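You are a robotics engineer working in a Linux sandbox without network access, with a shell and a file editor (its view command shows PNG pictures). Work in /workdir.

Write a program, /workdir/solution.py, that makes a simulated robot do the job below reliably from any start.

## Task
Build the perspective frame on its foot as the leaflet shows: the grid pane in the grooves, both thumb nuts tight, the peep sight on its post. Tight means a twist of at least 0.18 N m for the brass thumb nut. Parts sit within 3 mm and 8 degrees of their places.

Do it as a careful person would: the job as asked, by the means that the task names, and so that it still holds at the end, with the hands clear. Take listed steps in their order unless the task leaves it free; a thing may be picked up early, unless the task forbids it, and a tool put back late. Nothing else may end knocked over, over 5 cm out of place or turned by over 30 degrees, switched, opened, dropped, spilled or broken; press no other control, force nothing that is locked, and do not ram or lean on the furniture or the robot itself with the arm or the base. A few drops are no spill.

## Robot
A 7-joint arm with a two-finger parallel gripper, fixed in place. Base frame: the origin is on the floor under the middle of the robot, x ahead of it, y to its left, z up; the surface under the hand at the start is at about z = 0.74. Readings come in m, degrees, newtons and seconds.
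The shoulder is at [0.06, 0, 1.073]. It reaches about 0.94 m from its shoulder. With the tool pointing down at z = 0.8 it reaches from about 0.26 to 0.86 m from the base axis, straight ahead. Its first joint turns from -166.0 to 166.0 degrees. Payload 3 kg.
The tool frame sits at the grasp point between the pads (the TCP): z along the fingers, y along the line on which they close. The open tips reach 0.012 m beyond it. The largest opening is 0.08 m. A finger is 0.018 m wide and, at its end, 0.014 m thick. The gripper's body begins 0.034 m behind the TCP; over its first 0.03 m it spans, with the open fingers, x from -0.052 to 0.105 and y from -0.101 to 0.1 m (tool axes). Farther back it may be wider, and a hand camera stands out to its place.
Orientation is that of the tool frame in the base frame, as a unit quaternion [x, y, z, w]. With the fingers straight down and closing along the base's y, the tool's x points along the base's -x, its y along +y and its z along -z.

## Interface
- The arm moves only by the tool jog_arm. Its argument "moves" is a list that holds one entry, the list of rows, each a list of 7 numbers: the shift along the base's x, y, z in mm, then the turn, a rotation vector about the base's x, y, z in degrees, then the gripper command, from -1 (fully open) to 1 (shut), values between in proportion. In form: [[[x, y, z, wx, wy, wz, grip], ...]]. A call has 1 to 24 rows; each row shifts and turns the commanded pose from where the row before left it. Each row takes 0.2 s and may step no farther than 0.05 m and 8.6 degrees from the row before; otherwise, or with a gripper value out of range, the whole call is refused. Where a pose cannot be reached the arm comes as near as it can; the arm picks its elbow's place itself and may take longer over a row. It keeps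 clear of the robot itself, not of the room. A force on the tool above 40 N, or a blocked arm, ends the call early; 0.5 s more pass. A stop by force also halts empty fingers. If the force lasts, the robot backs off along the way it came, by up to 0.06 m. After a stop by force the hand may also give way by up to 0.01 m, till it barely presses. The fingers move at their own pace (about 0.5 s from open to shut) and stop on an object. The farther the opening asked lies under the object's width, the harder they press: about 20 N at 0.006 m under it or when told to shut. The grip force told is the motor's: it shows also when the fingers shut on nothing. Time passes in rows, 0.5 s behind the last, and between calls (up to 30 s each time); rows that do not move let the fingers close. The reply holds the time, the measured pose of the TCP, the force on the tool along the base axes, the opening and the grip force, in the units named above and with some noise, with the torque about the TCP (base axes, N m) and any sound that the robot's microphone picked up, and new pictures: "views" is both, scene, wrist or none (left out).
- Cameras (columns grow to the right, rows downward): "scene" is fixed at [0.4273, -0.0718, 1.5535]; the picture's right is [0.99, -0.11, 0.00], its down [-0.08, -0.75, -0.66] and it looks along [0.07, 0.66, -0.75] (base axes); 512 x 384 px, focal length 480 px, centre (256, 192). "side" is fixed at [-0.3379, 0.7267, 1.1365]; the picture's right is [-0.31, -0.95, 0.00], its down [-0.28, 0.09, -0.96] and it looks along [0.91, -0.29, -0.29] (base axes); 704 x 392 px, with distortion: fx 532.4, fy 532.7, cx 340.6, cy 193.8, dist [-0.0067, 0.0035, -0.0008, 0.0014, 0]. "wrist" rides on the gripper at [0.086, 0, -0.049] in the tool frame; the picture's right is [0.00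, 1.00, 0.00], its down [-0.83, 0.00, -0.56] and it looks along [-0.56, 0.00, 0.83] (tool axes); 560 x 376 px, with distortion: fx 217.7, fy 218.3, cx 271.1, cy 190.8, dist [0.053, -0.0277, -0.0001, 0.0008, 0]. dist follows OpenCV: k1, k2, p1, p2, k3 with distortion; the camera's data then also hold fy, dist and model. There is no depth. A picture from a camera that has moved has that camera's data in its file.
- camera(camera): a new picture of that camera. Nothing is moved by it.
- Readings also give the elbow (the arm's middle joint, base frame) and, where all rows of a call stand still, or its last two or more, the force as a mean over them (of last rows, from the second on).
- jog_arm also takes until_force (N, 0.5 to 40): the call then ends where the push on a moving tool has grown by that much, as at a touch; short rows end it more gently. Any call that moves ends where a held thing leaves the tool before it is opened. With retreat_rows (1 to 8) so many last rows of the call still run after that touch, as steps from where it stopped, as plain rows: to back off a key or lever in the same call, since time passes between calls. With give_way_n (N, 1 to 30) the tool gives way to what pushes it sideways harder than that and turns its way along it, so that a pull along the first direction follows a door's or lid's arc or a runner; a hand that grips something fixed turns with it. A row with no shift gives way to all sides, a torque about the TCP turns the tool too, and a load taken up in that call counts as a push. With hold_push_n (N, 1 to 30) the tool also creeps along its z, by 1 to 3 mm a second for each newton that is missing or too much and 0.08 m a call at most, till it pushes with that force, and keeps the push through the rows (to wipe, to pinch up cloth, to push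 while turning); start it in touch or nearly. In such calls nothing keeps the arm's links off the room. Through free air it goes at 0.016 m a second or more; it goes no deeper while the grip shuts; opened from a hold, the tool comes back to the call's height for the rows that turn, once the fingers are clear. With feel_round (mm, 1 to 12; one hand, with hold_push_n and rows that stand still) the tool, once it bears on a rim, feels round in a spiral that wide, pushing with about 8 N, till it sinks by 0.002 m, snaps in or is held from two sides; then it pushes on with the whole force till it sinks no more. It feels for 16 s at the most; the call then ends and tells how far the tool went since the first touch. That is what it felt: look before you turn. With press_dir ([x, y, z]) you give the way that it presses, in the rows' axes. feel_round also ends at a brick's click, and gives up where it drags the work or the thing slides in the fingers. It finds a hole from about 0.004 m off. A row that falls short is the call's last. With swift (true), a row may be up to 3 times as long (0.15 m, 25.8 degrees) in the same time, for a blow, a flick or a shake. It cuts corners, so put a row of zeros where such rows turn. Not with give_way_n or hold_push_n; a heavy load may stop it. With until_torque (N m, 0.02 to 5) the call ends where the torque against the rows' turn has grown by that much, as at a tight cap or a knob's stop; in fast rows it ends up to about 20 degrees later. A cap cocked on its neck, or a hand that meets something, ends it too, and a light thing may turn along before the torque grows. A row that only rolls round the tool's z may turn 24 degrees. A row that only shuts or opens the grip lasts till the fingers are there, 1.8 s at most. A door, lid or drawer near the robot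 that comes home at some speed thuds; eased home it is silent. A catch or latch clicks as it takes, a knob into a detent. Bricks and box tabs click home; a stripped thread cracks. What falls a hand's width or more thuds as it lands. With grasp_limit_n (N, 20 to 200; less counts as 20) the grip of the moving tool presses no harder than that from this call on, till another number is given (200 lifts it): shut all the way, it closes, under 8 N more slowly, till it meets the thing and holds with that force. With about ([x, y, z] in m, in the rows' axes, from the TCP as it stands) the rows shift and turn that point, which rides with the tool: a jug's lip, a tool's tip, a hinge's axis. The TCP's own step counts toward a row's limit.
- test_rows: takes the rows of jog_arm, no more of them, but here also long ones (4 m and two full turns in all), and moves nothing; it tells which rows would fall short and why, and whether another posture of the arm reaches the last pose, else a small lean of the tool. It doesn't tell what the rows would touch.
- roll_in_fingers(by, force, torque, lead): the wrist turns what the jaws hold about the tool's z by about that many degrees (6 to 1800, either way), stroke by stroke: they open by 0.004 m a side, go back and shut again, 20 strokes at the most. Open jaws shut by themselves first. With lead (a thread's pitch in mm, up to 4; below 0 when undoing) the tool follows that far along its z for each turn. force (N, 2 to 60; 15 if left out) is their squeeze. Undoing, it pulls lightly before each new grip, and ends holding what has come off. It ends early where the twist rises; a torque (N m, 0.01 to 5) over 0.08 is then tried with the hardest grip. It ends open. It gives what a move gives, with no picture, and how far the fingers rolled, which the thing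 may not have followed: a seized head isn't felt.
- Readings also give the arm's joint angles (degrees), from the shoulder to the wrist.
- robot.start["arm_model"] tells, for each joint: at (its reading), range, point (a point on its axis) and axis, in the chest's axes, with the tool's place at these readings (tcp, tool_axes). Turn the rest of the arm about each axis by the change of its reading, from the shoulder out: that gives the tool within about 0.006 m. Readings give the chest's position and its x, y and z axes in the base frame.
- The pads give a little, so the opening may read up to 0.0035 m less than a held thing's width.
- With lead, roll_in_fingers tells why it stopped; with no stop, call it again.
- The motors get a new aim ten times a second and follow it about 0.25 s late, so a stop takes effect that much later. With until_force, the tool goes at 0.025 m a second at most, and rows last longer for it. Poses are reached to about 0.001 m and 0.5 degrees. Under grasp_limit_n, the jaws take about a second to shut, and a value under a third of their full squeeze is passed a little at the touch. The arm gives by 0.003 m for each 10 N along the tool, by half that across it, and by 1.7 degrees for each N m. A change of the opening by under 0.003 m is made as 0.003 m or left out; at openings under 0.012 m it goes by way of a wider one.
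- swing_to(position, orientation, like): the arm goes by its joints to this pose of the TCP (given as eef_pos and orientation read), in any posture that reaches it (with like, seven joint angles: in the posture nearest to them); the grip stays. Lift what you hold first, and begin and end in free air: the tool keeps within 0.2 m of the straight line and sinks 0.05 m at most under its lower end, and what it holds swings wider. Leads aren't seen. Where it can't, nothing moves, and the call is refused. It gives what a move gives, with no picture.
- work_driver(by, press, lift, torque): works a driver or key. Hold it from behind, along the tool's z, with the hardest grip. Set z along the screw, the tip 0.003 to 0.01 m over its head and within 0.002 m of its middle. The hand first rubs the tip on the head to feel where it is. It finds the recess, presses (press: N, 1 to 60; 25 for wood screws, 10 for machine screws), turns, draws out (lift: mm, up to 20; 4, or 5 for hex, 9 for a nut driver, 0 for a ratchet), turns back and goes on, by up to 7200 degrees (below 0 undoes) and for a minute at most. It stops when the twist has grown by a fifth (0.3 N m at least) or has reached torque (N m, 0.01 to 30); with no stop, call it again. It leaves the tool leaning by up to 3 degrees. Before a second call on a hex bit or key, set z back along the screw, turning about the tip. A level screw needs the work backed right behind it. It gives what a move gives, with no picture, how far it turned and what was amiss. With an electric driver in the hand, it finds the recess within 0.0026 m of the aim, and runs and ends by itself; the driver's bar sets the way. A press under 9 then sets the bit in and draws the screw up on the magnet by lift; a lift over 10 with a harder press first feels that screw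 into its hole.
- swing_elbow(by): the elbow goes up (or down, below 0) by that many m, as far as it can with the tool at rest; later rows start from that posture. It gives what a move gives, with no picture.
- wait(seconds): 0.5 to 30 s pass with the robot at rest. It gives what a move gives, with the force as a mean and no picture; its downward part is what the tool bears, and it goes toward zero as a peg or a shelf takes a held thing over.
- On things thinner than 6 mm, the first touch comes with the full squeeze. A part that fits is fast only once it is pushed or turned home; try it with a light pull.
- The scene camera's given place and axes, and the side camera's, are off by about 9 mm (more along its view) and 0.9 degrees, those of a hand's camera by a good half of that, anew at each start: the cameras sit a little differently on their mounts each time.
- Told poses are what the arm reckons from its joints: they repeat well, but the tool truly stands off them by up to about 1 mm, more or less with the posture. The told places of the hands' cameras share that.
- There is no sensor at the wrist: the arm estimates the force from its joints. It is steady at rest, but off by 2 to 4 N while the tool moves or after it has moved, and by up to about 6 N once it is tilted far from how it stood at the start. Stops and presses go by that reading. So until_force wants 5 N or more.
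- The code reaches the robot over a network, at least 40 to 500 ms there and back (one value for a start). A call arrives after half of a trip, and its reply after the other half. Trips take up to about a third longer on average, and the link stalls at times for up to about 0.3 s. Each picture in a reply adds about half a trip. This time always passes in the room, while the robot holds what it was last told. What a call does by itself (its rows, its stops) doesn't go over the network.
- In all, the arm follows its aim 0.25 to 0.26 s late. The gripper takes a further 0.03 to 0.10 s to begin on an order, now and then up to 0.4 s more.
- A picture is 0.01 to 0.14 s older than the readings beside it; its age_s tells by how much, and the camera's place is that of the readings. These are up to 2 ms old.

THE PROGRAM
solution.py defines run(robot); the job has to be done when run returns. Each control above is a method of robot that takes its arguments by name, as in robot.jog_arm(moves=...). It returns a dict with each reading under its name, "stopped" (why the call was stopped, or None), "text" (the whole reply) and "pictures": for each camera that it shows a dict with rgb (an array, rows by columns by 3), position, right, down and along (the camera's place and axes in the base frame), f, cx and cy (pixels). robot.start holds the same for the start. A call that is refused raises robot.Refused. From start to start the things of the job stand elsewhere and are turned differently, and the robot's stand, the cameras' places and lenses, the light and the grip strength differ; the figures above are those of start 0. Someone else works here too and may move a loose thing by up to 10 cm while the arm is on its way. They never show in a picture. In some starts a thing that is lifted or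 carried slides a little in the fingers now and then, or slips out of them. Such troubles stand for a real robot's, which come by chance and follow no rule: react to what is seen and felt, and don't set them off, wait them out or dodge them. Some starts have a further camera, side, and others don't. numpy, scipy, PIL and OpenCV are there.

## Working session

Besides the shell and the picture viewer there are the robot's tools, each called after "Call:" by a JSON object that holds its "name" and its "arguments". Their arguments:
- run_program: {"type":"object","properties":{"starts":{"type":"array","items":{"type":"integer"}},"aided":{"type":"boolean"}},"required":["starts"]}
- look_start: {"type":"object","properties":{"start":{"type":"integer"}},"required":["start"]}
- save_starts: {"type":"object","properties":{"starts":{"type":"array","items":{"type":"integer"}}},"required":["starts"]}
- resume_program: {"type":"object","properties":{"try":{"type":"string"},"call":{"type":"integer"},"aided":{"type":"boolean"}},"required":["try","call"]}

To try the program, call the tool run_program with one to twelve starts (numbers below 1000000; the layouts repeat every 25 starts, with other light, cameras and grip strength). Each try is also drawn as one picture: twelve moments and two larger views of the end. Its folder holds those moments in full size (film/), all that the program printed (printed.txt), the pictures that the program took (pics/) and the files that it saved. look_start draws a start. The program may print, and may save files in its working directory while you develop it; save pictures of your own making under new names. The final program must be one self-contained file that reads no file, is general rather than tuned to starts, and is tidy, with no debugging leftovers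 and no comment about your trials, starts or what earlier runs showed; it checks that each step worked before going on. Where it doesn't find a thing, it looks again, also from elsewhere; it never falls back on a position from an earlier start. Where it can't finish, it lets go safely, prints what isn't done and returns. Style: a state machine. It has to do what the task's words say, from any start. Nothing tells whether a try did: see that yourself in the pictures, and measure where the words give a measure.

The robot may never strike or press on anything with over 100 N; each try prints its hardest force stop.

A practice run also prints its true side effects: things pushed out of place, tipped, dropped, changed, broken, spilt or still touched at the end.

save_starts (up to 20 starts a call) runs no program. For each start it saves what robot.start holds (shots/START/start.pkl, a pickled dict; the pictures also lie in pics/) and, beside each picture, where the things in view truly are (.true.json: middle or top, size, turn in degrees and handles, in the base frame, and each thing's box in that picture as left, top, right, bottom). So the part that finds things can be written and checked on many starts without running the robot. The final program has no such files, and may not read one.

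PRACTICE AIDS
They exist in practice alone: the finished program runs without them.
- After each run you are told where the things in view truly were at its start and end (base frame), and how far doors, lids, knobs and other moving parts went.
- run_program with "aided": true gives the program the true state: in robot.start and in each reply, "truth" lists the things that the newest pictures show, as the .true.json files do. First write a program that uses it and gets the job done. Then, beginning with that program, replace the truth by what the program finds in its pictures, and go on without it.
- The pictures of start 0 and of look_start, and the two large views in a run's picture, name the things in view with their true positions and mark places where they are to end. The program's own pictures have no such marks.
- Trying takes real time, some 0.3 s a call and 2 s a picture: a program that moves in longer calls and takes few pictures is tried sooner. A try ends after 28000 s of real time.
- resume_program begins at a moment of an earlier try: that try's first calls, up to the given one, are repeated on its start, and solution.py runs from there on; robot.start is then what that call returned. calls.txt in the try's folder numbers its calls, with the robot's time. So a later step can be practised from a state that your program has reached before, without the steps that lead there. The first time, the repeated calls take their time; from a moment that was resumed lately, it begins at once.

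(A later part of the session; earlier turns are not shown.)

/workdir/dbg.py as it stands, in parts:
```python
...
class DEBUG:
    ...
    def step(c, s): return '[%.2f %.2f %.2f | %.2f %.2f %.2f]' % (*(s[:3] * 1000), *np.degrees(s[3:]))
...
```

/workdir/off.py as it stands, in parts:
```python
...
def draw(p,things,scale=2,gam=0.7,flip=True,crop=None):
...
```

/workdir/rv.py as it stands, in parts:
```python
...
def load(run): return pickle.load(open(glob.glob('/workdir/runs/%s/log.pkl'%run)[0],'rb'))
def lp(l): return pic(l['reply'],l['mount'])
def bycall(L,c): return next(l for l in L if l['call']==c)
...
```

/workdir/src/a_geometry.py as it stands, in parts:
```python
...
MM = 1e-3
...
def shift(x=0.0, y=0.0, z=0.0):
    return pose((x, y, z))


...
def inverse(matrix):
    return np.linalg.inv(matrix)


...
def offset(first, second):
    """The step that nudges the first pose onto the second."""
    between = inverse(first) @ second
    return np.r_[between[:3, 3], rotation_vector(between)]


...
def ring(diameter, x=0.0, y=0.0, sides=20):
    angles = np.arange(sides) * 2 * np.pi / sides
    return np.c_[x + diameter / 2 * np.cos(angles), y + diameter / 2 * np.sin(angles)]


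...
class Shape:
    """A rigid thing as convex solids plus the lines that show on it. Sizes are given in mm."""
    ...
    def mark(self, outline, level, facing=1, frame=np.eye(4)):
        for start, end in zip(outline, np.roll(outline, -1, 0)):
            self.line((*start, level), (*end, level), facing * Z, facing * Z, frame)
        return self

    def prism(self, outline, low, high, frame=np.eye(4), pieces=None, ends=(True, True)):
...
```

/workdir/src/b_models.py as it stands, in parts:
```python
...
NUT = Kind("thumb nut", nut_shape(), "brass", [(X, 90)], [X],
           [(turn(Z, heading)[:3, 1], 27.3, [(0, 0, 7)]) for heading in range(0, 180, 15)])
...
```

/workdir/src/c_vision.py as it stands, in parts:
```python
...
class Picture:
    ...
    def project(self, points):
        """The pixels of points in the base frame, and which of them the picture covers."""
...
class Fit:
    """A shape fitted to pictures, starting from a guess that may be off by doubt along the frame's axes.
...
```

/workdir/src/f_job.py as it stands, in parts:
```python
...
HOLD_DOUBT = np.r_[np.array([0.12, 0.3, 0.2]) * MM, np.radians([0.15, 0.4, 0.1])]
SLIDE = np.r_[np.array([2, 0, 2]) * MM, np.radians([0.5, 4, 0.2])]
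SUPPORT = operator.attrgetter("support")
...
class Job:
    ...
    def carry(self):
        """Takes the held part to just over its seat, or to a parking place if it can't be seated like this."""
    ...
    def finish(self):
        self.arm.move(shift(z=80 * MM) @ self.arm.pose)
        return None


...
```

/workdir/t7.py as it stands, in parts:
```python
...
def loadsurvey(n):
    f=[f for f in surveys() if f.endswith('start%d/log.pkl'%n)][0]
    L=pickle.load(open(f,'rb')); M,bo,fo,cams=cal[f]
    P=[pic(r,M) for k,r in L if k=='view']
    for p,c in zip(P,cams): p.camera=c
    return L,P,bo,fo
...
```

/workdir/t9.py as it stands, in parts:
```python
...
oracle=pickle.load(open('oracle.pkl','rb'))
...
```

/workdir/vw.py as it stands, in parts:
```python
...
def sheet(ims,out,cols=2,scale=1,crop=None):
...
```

```bash
cd /workdir && cat dbg.py ed.py sh.sh rv.py snapload.py mkresume.py res.sh off.py t13.py t7.py build.sh; ls runs | tail -50
```

```text
import pickle, time, sys, os
np.set_printoptions(precision=2, suppress=True, linewidth=220)
class DEBUG:
    B = np.eye(4); log = []; verbose = True; out = None; calls = 0; pics = 0; last = {}; fits = []; curves = []
    @classmethod
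    def say(c, *a):
        if c.out is None: c.out = open('debug.txt', 'w')
        print(*a, file=c.out, flush=True)
    @classmethod
    def reply(c, arm):
        c.calls += 1
        if not c.verbose: return
        l = arm.reply; o = inverse(c.B) @ arm.pose; R = c.B[:3, :3].T
        skip = ('time_s','eef_pos','orientation','ft_force','ft_torque','opening','grip_force','joint angles','elbow','chest position','chest axes',"joints allow a turn about the tool's z of",'mean force','stops so far','truth')
        extra = [x[:200] for x in l['text'].split('\n') if x.split(':')[0] not in skip and not x.startswith(('picture','wrist','scene','side'))]
        c.say('   .%d t%.0f' % (c.calls - 1, l['time_s']), (o[:3, 3] * 1000).round(1), 'F', (R @ arm.force).round(1), 'T', R @ arm.torque, 'op %.1f %.0f' % (l['opening'] * 1000, l['grip_force']), 'q', arm.joints.round().astype(int), (l['stopped'] or '')[:90], extra or '')
    @classmethod
    def step(c, s): return '[%.2f %.2f %.2f | %.2f %.2f %.2f]' % (*(s[:3] * 1000), *np.degrees(s[3:]))
    @classmethod
    def where(c, T, kind=None):
        T = inverse(c.B) @ T; p = T[:3, 3] if kind is None else carry(T, kind.shape.middle)
        return '(%.1f,%.1f,%.1f) z%s x%.0f' % (*(p * 1000), T[:3, 2].round(2), np.degrees(np.arctan2(T[1, 0], T[0, 0])))
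    @classmethod
    def state(c, job, state):
        c.say('==', state.__name__, job.seat and job.seat.name, 'call', c.calls - 1)
        ix = lambda l, v: l.index(v) if v in l else None
        d = {k: v for k, v in vars(job).items() if isinstance(v, (np.ndarray, float, int, type(None), str))}
        c.snaps[c.calls - 1, state.__name__] = dict(fields=d, seat=ix(job.seats, job.seat), part=ix(job.bench.parts, job.part), board=job.bench.board, foot=job.bench.foot, parts=[(p.place, ix(job.seats, p.seat)) for p in job.bench.parts], aim=job.arm.aim, squeeze=job.arm.squeeze, state=state.__name__, call=c.calls - 1)
        pickle.dump(c.snaps, open('snaps.pkl', 'wb'))
        if c.stop and c.stop(job, state): c.save(); raise SystemExit
    snaps = {}; snap = None; stop = None
    @classmethod
    def resume(c, job):
        if c.snap is None: return None
        import base64
        s = pickle.loads(base64.b64decode(c.snap)); vars(job).update(s['fields']); b = job.bench
        b.board, b.foot = s['board'], s['foot']; c.B = b.board; c.calls = s['call'] + 1
        for p, (T, k) in zip(b.parts, s['parts']): p.place, p.seat = T, None if k is None else job.seats[k]
        job.seat = None if s['seat'] is None else job.seats[s['seat']]; job.part = None if s['part'] is None else b.parts[s['part']]
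        job.arm.aim, job.arm.squeeze = s['aim'], s['squeeze']
        return getattr(job, s['state'])
    @classmethod
    def err(c, job, tag):
        h = job.height(); e = offset(job.bench.foot @ job.seat.course(h, job.lean), job.arm.pose @ inverse(job.hold) @ inverse(job.twin))
        c.say('  %-8s' % tag, c.step(e), 'h %.1f (%.1f) t %.0f F' % (h * 1000, (h - job.seat.depth) * 1000, job.arm.reply['time_s']), (c.B[:3, :3].T @ job.arm.force).round(1), job.arm.stopped[17:50])
    @classmethod
    def picture(c, job):
        r = job.arm.reply; c.pics += 1
        c.log.append(dict(call=c.calls - 1, reply={k: r[k] for k in ('pictures', 'eef_pos', 'orientation', 'opening', 'truth') if k in r}, mount=job.mount, hold=job.hold, seat=job.seat and job.seat.name, board=job.bench.board, foot=job.bench.foot, pale=job.pale, parts=[(p.kind.name, p.place, bool(p.seat)) for p in job.bench.parts], fits=[]))
        if job.pale is not None:
            for t in r.get('truth', []):
                p = carry(inverse(c.B), np.array(t['centre'])) * 1000; old = c.last.setdefault(t['name'], [])
                if 'board' not in t['name'] and all(np.linalg.norm(p - q) > 1.6 for q in old):
                    old.append(p); c.say('      truth', t['name'], p.round(1), 'yaw %.0f tilt %d' % ((t['yaw'] + 225) % 360 - 180, t['tilt']))
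    @classmethod
    def fit(c, picture, things):
        names = {k.shape: k.name for k in (SILL, RAIL, STILE, PANE, NUT, POST, SIGHT)}
        if c.log: c.log[-1]['fits'] += [(names.get(s, 'foot'), T) for s, T in things]
    @classmethod
    def save(c):
        pickle.dump(c.log, open('log.pkl', 'wb'))
def sub(f,a,b):
    f='/workdir/src/'+[x for x in __import__('os').listdir('/workdir/src') if x.startswith(f)][0]
    s=open(f).read(); assert s.count(a)==1,(f,s.count(a),a); open(f,'w').write(s.replace(a,b))
def cut(f,a,b,new=''):
    """replace from a up to (not including) b"""
    f='/workdir/src/'+[x for x in __import__('os').listdir('/workdir/src') if x.startswith(f)][0]
    s=open(f).read(); assert s.count(a)==1,(f,s.count(a),a); i=s.index(a); j=s.index(b,i+1); open(f,'w').write(s[:i]+new+s[j:])
#!/bin/bash
# sh.sh RUN [from-pattern] : short log
sed -n "/${2:-== choose}/,\$p" /workdir/runs/$1/debug.txt | grep -v "^   \.\|truth" | cut -c1-${W:-170}
from off import *
SH={k.name:k.shape for k in (SILL,RAIL,STILE,PANE,NUT,POST,SIGHT)}; SH['foot']=FOOT
KD={k.name:k for k in (SILL,RAIL,STILE,PANE,NUT,POST,SIGHT)}
def load(run): return pickle.load(open(glob.glob('/workdir/runs/%s/log.pkl'%run)[0],'rb'))
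def lp(l): return pic(l['reply'],l['mount'])
def bycall(L,c): return next(l for l in L if l['call']==c)
if __name__=='__main__':
    L=load(sys.argv[1]); sc=float(os.environ.get('S',2)); ims=[]
    for c in sys.argv[2:]:
        raw=c.endswith('r'); l=bycall(L,int(c.rstrip('r')))
        ims.append(draw(lp(l),[] if raw else [(SH[n],T) for n,T in l['fits']],sc))
    sheet(ims,'v/a.png',cols=int(os.environ.get('C',1 if sc>=2 else 2)))
START=pickle.load(open('/workdir/shots/0/start.pkl','rb'))
def bench_of(l):
    b=Bench(); b.board,b.foot=l['board'],l['foot']
    for p,(n,T,s) in zip(b.parts,l['parts']): p.place=T; p.seat=s or None
    return b
from rv import *
def job_at(run,call,state=None,start=None):
    S=pickle.load(open('/workdir/runs/%s/snaps.pkl'%run,'rb')); k=[k for k in S if k[0]==call and state in (None,k[1])][0]; s=S[k]
    st=dict(START)
    robot=types.SimpleNamespace(start=st,Refused=KeyError)
    DEBUG.verbose=False
    job=Job(robot); vars(job).update(s['fields']); b=job.bench
    b.board,b.foot=s['board'],s['foot']; DEBUG.B=b.board
    for p,(T,k) in zip(b.parts,s['parts']): p.place,p.seat=T,None if k is None else job.seats[k]
    job.seat=None if s['seat'] is None else job.seats[s['seat']]; job.part=None if s['part'] is None else b.parts[s['part']]
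    job.arm.aim=job.arm.pose=s['aim']; job.arm.joints=job.arm.linkage.posture(s['aim'])[0][0]
    return job
import pickle,sys,base64,glob,os
S=pickle.load(open(glob.glob('/workdir/runs/%s/snaps.pkl'%sys.argv[1])[0],'rb'))
if len(sys.argv)==2: print(list(S)); sys.exit()
k=[k for k in S if k[0]==int(sys.argv[2]) and (len(sys.argv)<4 or k[1]==sys.argv[3])][0]; print(k)
os.system('/workdir/build.sh')
open('/workdir/solution.py','a').write('\nDEBUG.snap = %r\n'%base64.b64encode(pickle.dumps(S[k])))
#!/bin/bash
# res.sh RUN CALL [STATE] [stop-expr] : build a resume program
cd /workdir; python mkresume.py $1 $2 $3
[ -n "$4" ] && echo "DEBUG.stop = lambda job, state: $4" >> solution.py
import pickle,glob,time,os,sys,types
for f in sorted(glob.glob('/workdir/src/*.py')):
    exec(compile(open(f).read(),f,'exec'))
    if f.endswith('a_geometry.py'): exec(open('/workdir/dbg.py').read())
DEBUG.out=sys.stdout
from vw import sheet,Image
def fake(r): return types.SimpleNamespace(pose=pose(r['eef_pos'],Rotation.from_quat(r['orientation']).as_matrix()),opening=r['opening'])
def pic(r,mount=CAMERA_MOUNT): return Picture(r['pictures']['wrist'],fake(r),mount)
def surveys(): return sorted(glob.glob('/workdir/runs/00[89]_*/log.pkl'))
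def draw(p,things,scale=2,gam=0.7,flip=True,crop=None):
    im=cv2.resize((255*(p.rgb/255.)**gam).astype(np.uint8),None,fx=scale,fy=scale,interpolation=cv2.INTER_CUBIC)
    for s,T in things:
        o=Outline(p,s,T,[t for t in things if t[1] is not T or t[0] is not s])
        if not len(o.shown): continue
        for u,sh in zip((o.lay(T)[1]+0.5)*scale-0.5,o.share): cv2.circle(im,(int(round(u[0]*16)),int(round(u[1]*16))),10,(0,255,0) if sh>0.16 else (255,0,255),-1,cv2.LINE_AA,4)
    if crop is not None:
        c=p.project(np.array(crop[0]))[0]*scale; r=int(crop[1]*scale); im=cv2.getRectSubPix(im,(2*r,2*r),(float(np.clip(round(c[0]),0,im.shape[1]-1)),float(np.clip(round(c[1]),0,im.shape[0]-1))))
    return im[::-1,::-1].copy() if flip else im
from t10 import *
class Part:
    def __init__(s,k,p): s.kind,s.place,s.fitted=k,p,False
class Bench:
    def things(s,*wo): return [(BOARD,s.board),(FOOT,s.foot),(ROOM,s.board)]+[(p.kind.shape,p.place) for p in s.parts if p not in wo]
def desc(bo,T):
    T=inverse(bo)@T; return '(%.0f,%.0f,%.0f) z%s cam%.0f'%(*(T[:3,3]*1000),T[:3,2].round(2),np.degrees(np.arctan2(T[1,0],T[0,0])))
if __name__=='__main__':
  for n in (list(map(int,sys.argv[1:])) or oracle):
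    L,P,bo,fo=loadsurvey(n); lk=Linkage(L[0][1]); b=Bench(); b.board,b.foot=bo,fo
    b.parts=[Part(KINDS[r[0]],r[1]) for r in oracle[n]]
    for p in b.parts:
        fl=p.kind.levelled(p.place)
        if np.degrees(np.linalg.norm(offset(fl,p.place)[3:]))<8: p.place=fl
    print('==',n)
    for seat in leaflet_steps():
        t0=time.time(); res=[]
        for p in b.parts:
            if p.kind is seat.kind and not p.fitted:
                pl=Planner(lk,b,p); DEBUG.via=None; r=pl.picking(p.place,seat); res.append((r[0] if r else 999,p,r,DEBUG.via,pl))
        _,p,r,via,pl=min(res,key=lambda x:x[0]); G=grasps_of(p.kind)
        if r is None: print(seat.name,'NONE %.1fs'%(time.time()-t0))
        else:
            s=pl.seating(seat,G.poses[r[1]],G.widths[r[1]])
            print('%-12s %.1f g%s w%.0f op%.0f'%(seat.name[4:16],r[0],(G.poses[r[1]][:3,3]*1000).round(),G.widths[r[1]]*1000,r[3]*1000),desc(bo,r[2]),'roll%.0f'%np.degrees(offset(p.place@G.poses[r[1]],r[2])[3]),('VIA %.1f '%via[0]+desc(bo,via[2])) if via else 'seat %.1f lean %.1f '%(s[0],s[2])+desc(bo,fo@seat.course(0,s[2])@s[1]@G.poses[r[1]]),'%.1fs'%(time.time()-t0),flush=True)
        p.place=fo@seat.place; p.fitted=True
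from off import *
cal=pickle.load(open('cal.pkl','rb'))
def loadsurvey(n):
    f=[f for f in surveys() if f.endswith('start%d/log.pkl'%n)][0]
    L=pickle.load(open(f,'rb')); M,bo,fo,cams=cal[f]
    P=[pic(r,M) for k,r in L if k=='view']
    for p,c in zip(P,cams): p.camera=c
    return L,P,bo,fo
if __name__=='__main__':
    L,P,bo,fo=loadsurvey(int(sys.argv[1]))
    sheet([draw(p,[],1,1) for p in P],'v/a.png',3)
#!/bin/bash
cd /workdir
cat src/a_geometry.py dbg.py src/[b-z]_*.py > solution.py && python -c "import solution"
008_start100
008_start101
008_start102
008_start103
008_start104
008_start105
008_start106
008_start107
008_start108
008_start109
008_start110
008_start111
009_start112
009_start113
009_start114
009_start115
009_start116
009_start118
009_start119
009_start120
009_start121
009_start122
009_start123
009_start124
010_start19
010_start6
011_start31
011_start6
012_start6
013_start19
013_start6
014_start19
014_start6
015_start17
015_start18
015_start19
015_start6
016_start17
016_start18
016_start19
016_start6
017_start19
018_start50
018_start51
018_start53
018_start56
018_start57
018_start58
018_start61
018_start71
```

```bash
cd /workdir && ls runs/018_start51 runs/018_start51/film | head -40; ./sh.sh 018_start51 | head -150
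```

```text
runs/018_start51:
calls.txt
debug.txt
film
film.png
log.pkl
pics
printed.txt
snaps.pkl
solution.py

runs/018_start51/film:
00_0s.png
01_26s.png
02_77s.png
03_97s.png
04_123s.png
05_160s.png
06_200s.png
07_251s.png
08_312s.png
09_416s.png
10_569s.png
11_810s.png
== choose None call 18
== pick the sill call 18
  picking 1.5 (-187.8,-17.0,27.8) z[-0. -0. -1.] x77 grasp [-28.5   0.   15. ] 0.0268 0.045
  refit 0.84 0.78 [-0.05 -0.18 0.23 | 0.00 -0.00 -0.06] [0.07 -0.08 -0.04 | 0.00 0.00 -0.03]
  opening 26.5
  hold 0.58 [0.03 0.22 -0.11 | 0.06 -0.00 -0.01] slid 0.58 [1.17 0.25 -0.25 | 0.60 -0.15 -0.01] apart 1.2
== carry the sill call 27
  seating 9.193267692918186e-06 0 0.036
== insert the sill call 29
  other 0.55 [0.84 0.26 -0.15 | 0.35 -0.10 -0.01]
  hold 0.54 [0.02 0.24 -0.03 | 0.02 -0.00 0.00] slid 0.54 [0.79 0.26 -0.14 | 0.34 -0.09 -0.01] apart 0.8
  foot 0.96 76 [0.11 -0.40 0.12 | -0.01 -0.01 -0.01]
  over     [-0.14 0.60 -0.08 | 0.09 -0.17 -0.18] h 147.7 (5.7) t 89 F [-0.7  2.3  2. ] 
  lowered  [-0.27 0.42 -0.11 | -0.02 -0.21 -0.14] h 130.5 (-11.5) t 92 F [-0.3  0.3  0.9] : the force on the tool changed b
  wiggled  [-0.49 0.11 0.04 | 0.11 0.09 -0.03] h 128.4 (-13.6) t 97 F [-1.2  1.6  2.8] 
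  lowered  [0.05 0.63 0.15 | 0.02 0.30 -0.03] h 0.4 (-141.6) t 105 F [0.1 1.2 5.4] 
  other 0.51 [1.41 0.24 -0.38 | 0.38 -0.49 -0.07]
  hold 0.52 [0.01 0.22 -0.26 | 0.05 -0.19 -0.04] slid 0.50 [0.86 0.26 -0.42 | 0.35 -0.30 -0.05] apart 0.9
  foot 0.65 35 [0.25 0.42 0.19 | 0.00 -0.01 0.03]
  seated   [-0.14 0.16 0.06 | -0.01 0.12 -0.02] h 0.4 (-141.6) t 106 F [0.1 1.6 5.4] 
== inspect the sill call 39
  foot 0.82 116 [-0.39 -0.12 0.03 | -0.01 0.00 -0.11]
  inspect 0.73 210 [0.02 -0.38 0.25 | -0.94 -0.04 -0.01]
== choose the sill call 40
== pick the right stile call 40
  picking 1.2 (-303.1,-50.2,113.7) z[ 0.  0. -1.] x1 grasp [  0.   0. 101.] 0.018000000000000002 0.036
  refit 0.84 0.85 [0.27 -0.33 0.04 | 0.00 0.00 -0.29] [0.08 -0.10 -0.06 | -0.01 -0.00 -0.26]
  opening 17.9
  hold 0.81 [-0.07 0.24 -0.30 | 0.13 -0.03 -0.02] slid 0.82 [-0.55 0.26 -0.17 | 0.15 0.20 -0.02] apart 0.5
== carry the right stile call 50
  seating 4.567607308037133e-05 0 0.028
== insert the right stile call 52
  hold 0.80 [-0.09 0.21 -0.33 | 0.11 0.03 -0.00] slid 0.81 [-0.44 0.24 -0.21 | 0.14 0.17 -0.01] apart 0.4
  foot 0.94 150 [-0.06 -0.04 -0.08 | -0.02 0.00 -0.01]
  over     [-0.44 -0.38 0.00 | -0.15 0.07 0.07] h 135.5 (5.5) t 134 F [-0.6  0.7  4.4] 
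  lowered  [-0.24 -0.55 0.00 | -0.15 0.07 0.07] h 0.1 (-129.9) t 144 F [ 0.1 -0.3  6.7] 
  hold 0.75 [-0.08 0.21 -0.32 | 0.10 0.06 -0.01] slid 0.80 [-0.56 0.24 -0.16 | 0.15 0.26 0.01] apart 0.6
  foot 0.95 95 [0.16 -0.08 -0.04 | 0.03 0.00 -0.01]
  seated   [-0.34 -0.48 0.00 | -0.19 0.04 0.08] h 0.2 (-129.8) t 144 F [ 0.4 -0.6  6.8] 
== inspect the right stile call 60
  foot 0.82 169 [-0.06 -0.13 0.01 | 0.03 0.01 0.11]
  inspect 0.87 120 [-0.13 -0.11 -0.25 | 0.06 -0.30 -0.24]
== choose the right stile call 61
== pick the left stile call 61
  picking 4.5 (-303.7,49.1,113.2) z[-0.    0.38 -0.92] x-90 grasp [  0.    -1.15 100.77] 0.023 0.041
  refit 0.83 0.82 [0.74 -0.45 0.45 | -0.00 0.00 0.12] [0.07 -0.32 0.15 | -0.00 -0.00 -0.32]
  opening 22.8
  hold 0.88 [-0.08 0.28 -0.22 | 0.19 -0.28 -0.03] slid 0.93 [-0.76 0.34 0.06 | 0.26 0.11 -0.02] apart 0.8
== carry the left stile call 71
  seating 1.23511601171311 0 0.033
== insert the left stile call 73
  hold 0.84 [-0.10 0.26 -0.26 | 0.15 -0.11 -0.03] slid 0.88 [-0.61 0.30 -0.05 | 0.20 0.11 -0.02] apart 0.6
  foot 0.83 125 [0.13 -0.64 -0.28 | -0.02 -0.03 -0.01]
  over     [-0.61 0.04 0.00 | 0.23 0.03 -0.08] h 134.9 (4.9) t 171 F [-1.3  0.1  3.9] 
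  lowered  [-0.56 0.16 0.00 | 0.13 0.07 -0.07] h 121.2 (-8.8) t 174 F [-1.7  0.7  4.4] : the force on the tool changed b
  wiggled  [-0.20 0.22 0.00 | 0.08 -0.06 0.01] h 117.6 (-12.4) t 179 F [-0.1  0.8  3.9] 
  lowered  [-0.16 0.20 0.00 | 0.09 -0.04 -0.09] h 0.9 (-129.1) t 186 F [1.3 0.1 9.2] 
  hold 0.85 [-0.06 0.30 -0.21 | 0.04 0.09 -0.00] slid 0.89 [-0.65 0.31 0.05 | 0.09 0.23 0.03] apart 0.7
  foot 0.93 76 [-0.14 0.28 0.12 | 0.00 -0.01 0.01]
  seated   [-0.24 -0.46 -0.00 | -0.12 0.08 -0.08] h 0.7 (-129.3) t 187 F [1.1 0.2 9. ] 
== inspect the left stile call 83
  foot 0.53 143 [0.17 -0.07 -0.01 | -0.00 0.01 0.01]
  inspect 0.90 119 [-0.24 0.28 0.33 | 0.26 -0.06 -0.42]
== choose the left stile call 84
== pick the grid pane call 84
  picking 4.5 (171.9,90.6,115.7) z[ 0.26  0.   -0.97] x-0 grasp [-68.   0.  99.] 0.0036000000000000003 0.022
  refit 0.80 0.56 [-0.01 -0.03 0.04 | 0.00 0.00 0.04] [-0.02 -0.73 -0.04 | 0.00 0.00 -0.04]
  opening 3.7
== regrip the grid pane call 93
  standing (-0.0,-128.0,12.0) z[ 0. -0.  1.] x0 (-67.8,-128.0,110.4) z[ 0.26 -0.   -0.97] x0
  along -0.40
== carry the grid pane call 102
  seating 2.6707798218293885e-05 0 0.014
== slot the grid pane call 104
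  other 0.73 [0.10 0.08 -1.14 | -0.36 -0.45 0.00]
  hold 0.69 [0.06 0.01 0.02 | -0.07 -0.00 0.01] slid 0.73 [0.10 0.08 -1.14 | -0.36 -0.45 0.00] apart 2.1
  foot 0.97 163 [0.03 0.15 -0.07 | 0.01 0.01 -0.04]
  over     [-2.75 -0.28 0.43 | 0.02 2.42 0.10] h 117.8 (7.8) t 225 F [-1.3 -0.4  2.9] 
  first    [-2.44 0.09 0.41 | 0.06 2.32 0.10] h 108.4 (-1.6) t 231 F [-0.5 -0.4  3.3] 
  pushed   [1.13 0.08 0.43 | 0.02 2.42 0.10] h 109.5 (-0.5) t 232 F [-0.1  2.1  2.7] 
  second   [1.39 0.08 0.01 | 0.01 0.06 -0.00] h 105.9 (-4.1) t 238 F [0.8 0.7 3.8] 
  other 0.69 [0.73 0.40 9.29 | 0.04 -3.01 0.02]
  hold 0.61 [0.04 -0.05 0.03 | 0.06 -0.01 -0.01] slid 0.66 [-0.38 -0.06 2.94 | 0.13 -0.05 0.10] apart 3.0
  entered  [0.07 0.10 0.01 | 0.14 0.07 0.01] h 95.6 (-14.4) t 240 F [-0.6  1.3  3.9] 
  lowered  [-0.03 0.79 0.01 | 0.14 0.07 0.01] h -0.7 (-110.7) t 246 F [ 0.8 -0.9  6.4] 
== inspect the grid pane call 114
  foot 0.95 174 [0.52 -0.05 0.35 | -0.01 -0.00 0.02]
  inspect 0.85 179 [1.29 -0.00 0.33 | 0.04 -0.77 -0.08]
== choose the grid pane call 115
== pick the head rail call 115
  picking 2.9 (-351.7,-175.5,15.8) z[ 0. -0. -1.] x-90 grasp [50.  0. -3.] 0.018000000000000002 0.036
  refit 0.86 0.77 [0.30 -0.31 -0.23 | 0.00 -0.00 0.08] [0.01 -0.12 0.18 | 0.00 0.00 0.04]
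  opening 17.3
  hold 0.85 [-0.08 0.23 -0.11 | 0.01 -0.12 0.05] slid 0.90 [-0.36 0.24 0.18 | 0.13 0.02 0.08] apart 0.8
== carry the head rail call 125
  seating 0.00014867832033270344 0 0.027
== insert the head rail call 127
  hold 0.83 [-0.10 0.22 -0.06 | -0.01 -0.08 0.06] slid 0.84 [-0.22 0.22 0.01 | -0.04 -0.20 0.06] apart 0.3
  foot 0.95 139 [-0.50 0.27 -0.12 | 0.02 0.01 -0.01]
  over     [0.23 -0.43 -0.08 | -0.05 0.09 0.04] h 26.1 (6.1) t 272 F [1.6 0.6 2.7] 
  lowered  [0.02 0.01 -0.25 | 0.12 0.29 0.15] h 9.7 (-10.3) t 275 F [2.8 0.5 2.4] : the force on the tool changed b
  wiggled  [0.02 0.44 -0.25 | 0.12 0.29 0.15] h 7.3 (-12.7) t 281 F [-0.3  1.   3.3] 
  lowered  [-0.15 -0.13 -0.06 | 0.21 0.07 0.19] h 0.1 (-19.9) t 283 F [0.7 2.3 6.2] 
  hold 0.70 [-0.12 0.19 -0.06 | -0.01 -0.31 0.05] slid 0.73 [-0.26 0.17 -0.01 | -0.24 -0.50 0.06] apart 0.5
  foot 0.86 161 [-0.04 0.07 0.18 | -0.01 -0.00 0.01]
  seated   [-0.03 -0.22 0.14 | 0.22 -0.15 0.18] h -0.1 (-20.1) t 284 F [0.9 2.  6.3] 
== inspect the head rail call 136
  foot 0.88 202 [0.19 0.00 -0.06 | -0.02 0.03 -0.02]
  inspect 0.91 153 [0.11 -0.01 -0.08 | -0.00 -0.07 -0.09]
== choose the head rail call 137
== pick the right thumb nut call 137
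  picking 2.5 (232.1,-96.2,28.8) z[ 0.  0. -1.] x-11 grasp [ 0. -0. 16.] 0.0273 0.045
  refit 0.70 0.61 [-0.08 0.18 0.27 | -0.00 -0.00 0.02] [-0.05 0.06 -0.00 | 0.00 -0.00 -0.01]
  opening 26.5
  other 0.48 [-6.71 0.18 1.52 | 0.06 6.67 -0.01]
  hold 0.23 [-0.05 0.19 -0.22 | -0.02 0.06 0.00] slid 0.48 [-6.71 0.18 1.52 | 0.06 6.67 -0.01] apart 7.1
  SLID
== carry the right thumb nut call 146
== park the right thumb nut call 146
  parking (-76.3,-63.9,54.1) z[ 0.11  0.03 -0.99] x-165 (-70.0,-62.0,44.0) z[ 0. -0.  1.] x-60
== find the right thumb nut call 152
  guess thumb nut 0.22 (-70.2,-61.9,44.1) z[ 0. -0.  1.] x-60
  search thumb nut ('0.78', '(-74.6,-63.3,43.6) z[-0. -0.  1.] x117')
== pick the right thumb nut call 161
  picking 2.5 (-74.6,-63.3,52.6) z[ 0.  0. -1.] x42 grasp [ 0.  0. 16.] 0.0273 0.045
  refit 0.70 0.62 [-0.11 -0.02 0.01 | 0.00 0.00 -0.30] [-0.10 -0.10 0.06 | 0.00 -0.00 0.02]
  opening 27.400000000000002
  other 0.63 [-6.12 0.05 1.07 | -0.06 6.00 -0.00]
  hold 0.52 [-0.05 0.25 -0.26 | -0.02 -0.11 0.00] slid 0.53 [-0.07 0.23 -0.29 | -0.23 -0.20 0.02] apart 0.1
== carry the right thumb nut call 170
  seating 2.1631155733344037e-05 0 0.037
== insert the right thumb nut call 172
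  hold 0.56 [-0.05 0.23 -0.25 | -0.04 -0.16 -0.00] slid 0.59 [-0.40 0.18 -0.09 | -0.25 -0.50 0.00] apart 0.5
  foot 0.92 63 [-0.16 -0.37 -0.20 | 0.00 -0.02 -0.02]
  over     [-0.35 -0.44 0.00 | 0.02 0.12 -0.20] h 13.1 (5.1) t 353 F [ 0.4 -1.   3.6] 
  lowered  [-0.00 0.21 0.00 | 0.02 0.12 -0.20] h 6.2 (-1.8) t 355 F [-0.   0.1  4.5]  the force on the tool changed by
== tighten the right thumb nut call 175
  rolled ['fingers rolled: 1020.0', 'strokes: 7'] z 2.5
  rolled ['fingers rolled: 1080.0', 'strokes: 7'] z -1.4
  rolled ['fingers rolled: 125.0', 'strokes: 3', 'stopped: the twist at the wrist rose to the torque asked for'] z -1.9
== inspect the right thumb nut call 180
  foot 0.87 56 [0.12 -0.37 -0.01 | -0.01 0.00 -0.02]
  inspect 0.62 52 [0.17 0.28 -0.03 | 0.20 0.06 -0.41]
== choose the right thumb nut call 181
== pick the left thumb nut call 181
  picking 15.0 (352.6,-115.3,21.8) z[-0.43 -0.   -0.9 ] x166 grasp [-4.35 -1.16 14.79] 0.0273 0.045
  refit 0.61 0.56 [-0.03 0.18 0.14 | 0.45 -0.32 0.10] [0.21 0.28 0.40 | -0.39 -0.34 0.23]
  opening 27.0
  other 0.49 [-1.68 -0.04 1.33 | 0.35 3.48 -0.03]
  hold 0.34 [-0.02 -0.01 -0.08 | 0.02 0.12 -0.00] slid 0.49 [-1.70 -0.04 1.29 | 0.39 3.16 -0.05] apart 2.5
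```

View /workdir/start0/pics/000_scene.png

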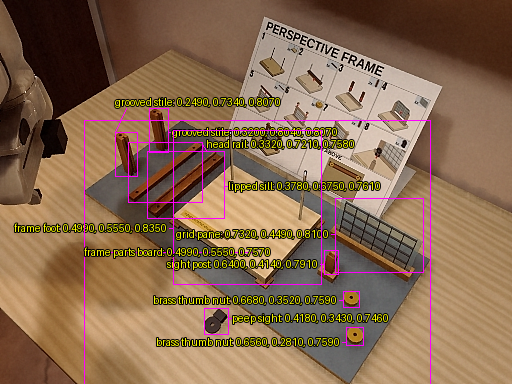

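```bash
cd /workdir && cat > t15.py <<'EOF'
from rv import *
ims=[]
for run,c in (('018_start51',146),('018_start51',170),('018_start51',190),('018_start50',173)):
    L=load(run); l=bycall(L,c); p=lp(l)
    T=l['fits'][-1][1]
    ims.append(draw(p,[],4,crop=(p.tool[:3,3],60)))
    ims.append(draw(p,[(NUT.shape,T)],4,crop=(p.tool[:3,3],60)))
sheet(ims,'v/a.png',cols=4)
EOF
python t15.py
```

```text
(no output)
```

View /workdir/v/a.png

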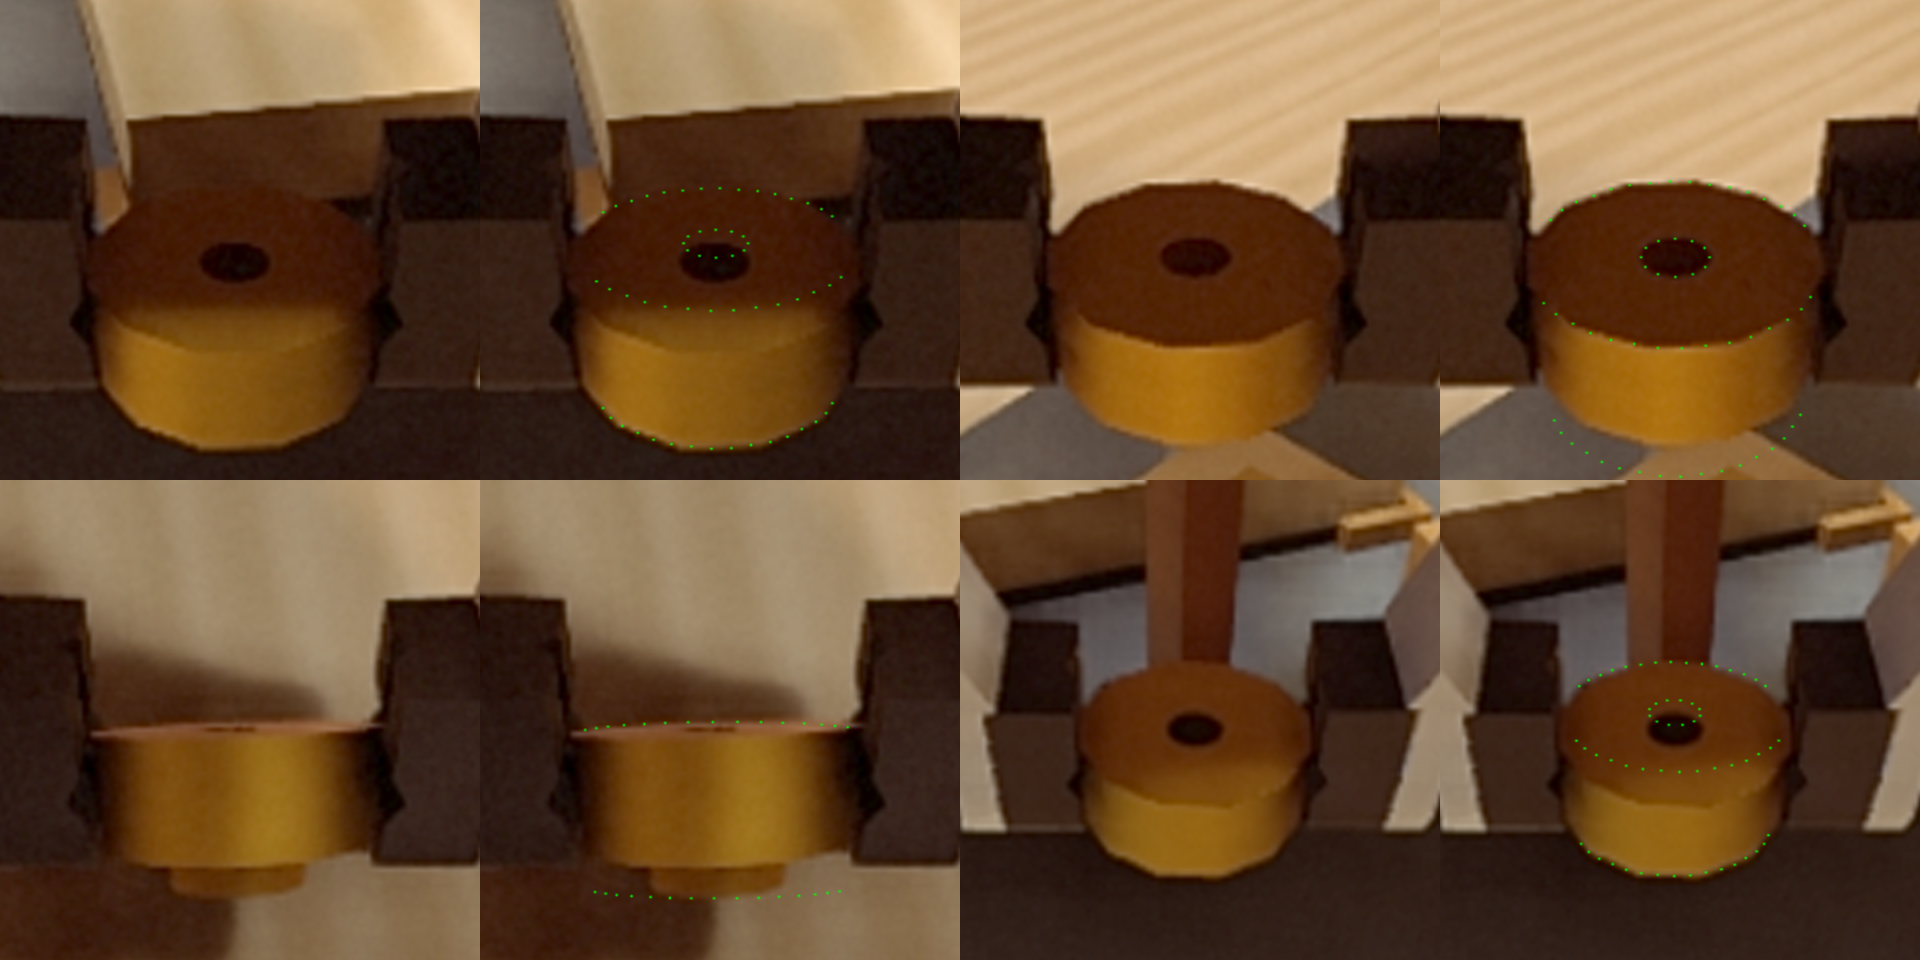

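```bash
cd /workdir && cat > t15.py <<'EOF'
from rv import *
def nut(D=28,H=14,h=4,d=14,sides=14):
    hole = ring(6.6, sides=12)
    return Shape(1.2).prism(ring(D, sides=sides), h, H).prism(ring(d,sides=14),0,h,ends=(True,False)).mark(hole, H).mark(hole, 0, -1).finish()
cases=[]
for run in sorted(glob.glob('runs/01[678]_*')):
    L=load(run[5:])
    for l in L:
        if l['seat'] and 'nut' in l['seat'] and l['hold'] is not None and l['opening' if 0 else 'reply']['opening']>0.02 and any(n=='thumb nut' for n,T in l['fits']):
            cases.append((run[5:],l))
print(len(cases))
def ev(s,show=False):
    r=[]
    for run,l in cases:
        p=lp(l); 
        best=max((Fit([p],s,p.tool@shift(x*MM,0,0)@inverse(l['hold']),HOLD_DOUBT+SLIDE,[],(4,3,2,1.5,1.5,1.5),p.tool) for x in (0,)),key=SUPPORT)
        r.append(best.support)
        if show: print(run,l['call'],'%.2f'%best.support,DEBUG.step(offset(p.tool,best.place@l['hold'])))
    return np.mean(r)
for h in (3,3.5,4,4.5,5):
    print(h,[ '%.3f'%ev(nut(h=h,d=d)) for d in (12,13,14,15,16)])
ev(nut(),True)
EOF
python t15.py
```

```text
23
3 ['0.562', '0.564', '0.564', '0.563', '0.562']
3.5 ['0.635', '0.637', '0.636', '0.634', '0.633']
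4 ['0.645', '0.647', '0.647', '0.645', '0.643']
4.5 ['0.606', '0.607', '0.607', '0.605', '0.594']
5 ['0.490', '0.491', '0.496', '0.466', '0.490']
016_start17 153 0.84 [0.66 0.14 -0.97 | -0.29 0.07 0.03]
016_start17 156 0.85 [0.61 -0.01 -0.46 | -0.30 0.56 0.02]
016_start17 174 0.70 [0.32 0.27 -0.43 | 0.01 0.47 0.02]
016_start17 201 0.07 [-0.23 0.18 0.12 | -0.01 -0.13 -0.00]
016_start17 204 0.10 [-1.20 0.02 0.56 | 0.02 1.25 -0.00]
018_start50 153 0.05 [0.17 0.19 -0.44 | -0.03 -1.11 0.00]
018_start50 156 0.12 [0.30 0.07 -0.18 | -0.03 -1.46 0.00]
018_start50 173 0.78 [-0.23 0.17 -0.16 | -0.38 0.16 -0.03]
018_start50 197 0.85 [0.17 0.21 -0.20 | -0.35 0.23 -0.00]
018_start50 201 0.75 [0.24 0.03 -0.17 | -0.22 0.30 -0.01]
018_start51 146 0.56 [-0.46 0.18 -0.01 | -0.34 -0.26 0.01]
018_start51 170 0.83 [0.36 0.22 -0.54 | -0.19 0.05 0.03]
018_start51 173 0.87 [0.40 -0.06 -0.24 | -0.12 0.10 0.03]
018_start51 190 0.53 [0.28 -0.07 0.27 | 0.35 3.02 -0.04]
018_start51 213 0.84 [0.15 0.26 -0.43 | 0.16 0.04 0.04]
018_start51 217 0.87 [0.09 0.05 -0.08 | 0.07 0.14 0.04]
018_start53 163 0.84 [0.00 -0.01 -0.13 | -1.18 2.32 0.03]
018_start53 166 0.84 [0.00 -0.05 -0.02 | -1.06 2.09 0.04]
018_start56 142 0.87 [0.02 0.18 -0.46 | -0.12 0.36 -0.03]
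018_start56 145 0.84 [-0.10 0.12 -0.01 | -0.29 0.09 -0.03]
018_start56 162 0.85 [-0.06 0.22 -0.04 | -0.06 0.20 0.04]
018_start56 166 0.88 [0.16 0.07 -0.07 | -0.04 0.28 0.04]
018_start57 144 0.16 [1.47 -0.02 -1.40 | 0.02 -2.14 0.00]
```

```bash
cd /workdir && cat t10.py; cat > t16.py <<'EOF'
from t10 import *
def nut(D=28,H=14,h=4,d=14,sides=14):
    hole = ring(6.6, sides=12)
    return Shape(1.2).prism(ring(D, sides=sides), h, H).prism(ring(d,sides=14),0,h,ends=(True,False)).mark(hole, H).mark(hole, 0, -1).finish()
ims=[]
for n in (121,107,103,122):
    L,P,bo,fo=loadsurvey(n)
    for r in oracle[n]:
        if 'nut' in r[0] and (abs(r[1][2,2])<0.97 or n==121):
            c=carry(r[1],NUT.shape.middle); print(n,(carry(inverse(bo),c)*1000).round(),r[1][:3,2].round(2))
            Q=sorted([p for p in P if p.project(c)[1]],key=lambda p:np.linalg.norm(p.camera[:3,3]-c))[:3]
            ims+=[draw(p,[],6,crop=(c,24)) for p in Q]
sheet(ims,'v/a.png',cols=6)
EOF
python t16.py
```

```text
from t9 import *
def perr(k,A,B):
    if k is NUT: 
        a=angle_between(A[:3,2],B[:3,2]); return 1000*np.linalg.norm(carry(A,k.shape.middle)-carry(B,k.shape.middle)),min(a,180-a)
    return min(((1000*np.linalg.norm(carry(A@t,k.shape.middle)-carry(B,k.shape.middle)),np.degrees(np.linalg.norm(offset(A@t,B)[3:]))) for t in k.twins),key=sum)
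if __name__=='__main__':
  for n in (list(map(int,sys.argv[1:])) or oracle):
    L,P,bo,fo=loadsurvey(n); pale=pale_wood(P,fo)
    things=[(BOARD,bo),(FOOT,fo),(ROOM,bo)]+[(KINDS[r[0]].shape,r[1]) for r in oracle[n] if KINDS[r[0]] in HOLDERS]
    line=''; t0=time.time()
    for k in (SILL,RAIL,NUT,NUT,SIGHT):
        F=Search(P,k,pale,things,bo).best()
        if F is None: line+=' %s none|'%k.name[-4:]; continue
        e=min((perr(k,F.place,r[1]) for r in oracle[n] if r[0]==k.name),key=sum)
        line+=' %s %.2f %.1f %.0f|'%(k.name[-4:],F.merit,*e); things.append((k.shape,F.place))
    print(n,line,'%.0fs'%(time.time()-t0),flush=True)
121 [372.  -6.   8.] [ 0.04  0.02 -1.  ]
121 [349. -64.  13.] [ 0.55 -0.54  0.63]
107 [ 187. -171.   14.] [ 0.85  0.53 -0.05]
103 [349. -99.  11.] [ 0.39 -0.36  0.85]
122 [ 275. -165.   10.] [-0.36 -0.37  0.86]
```

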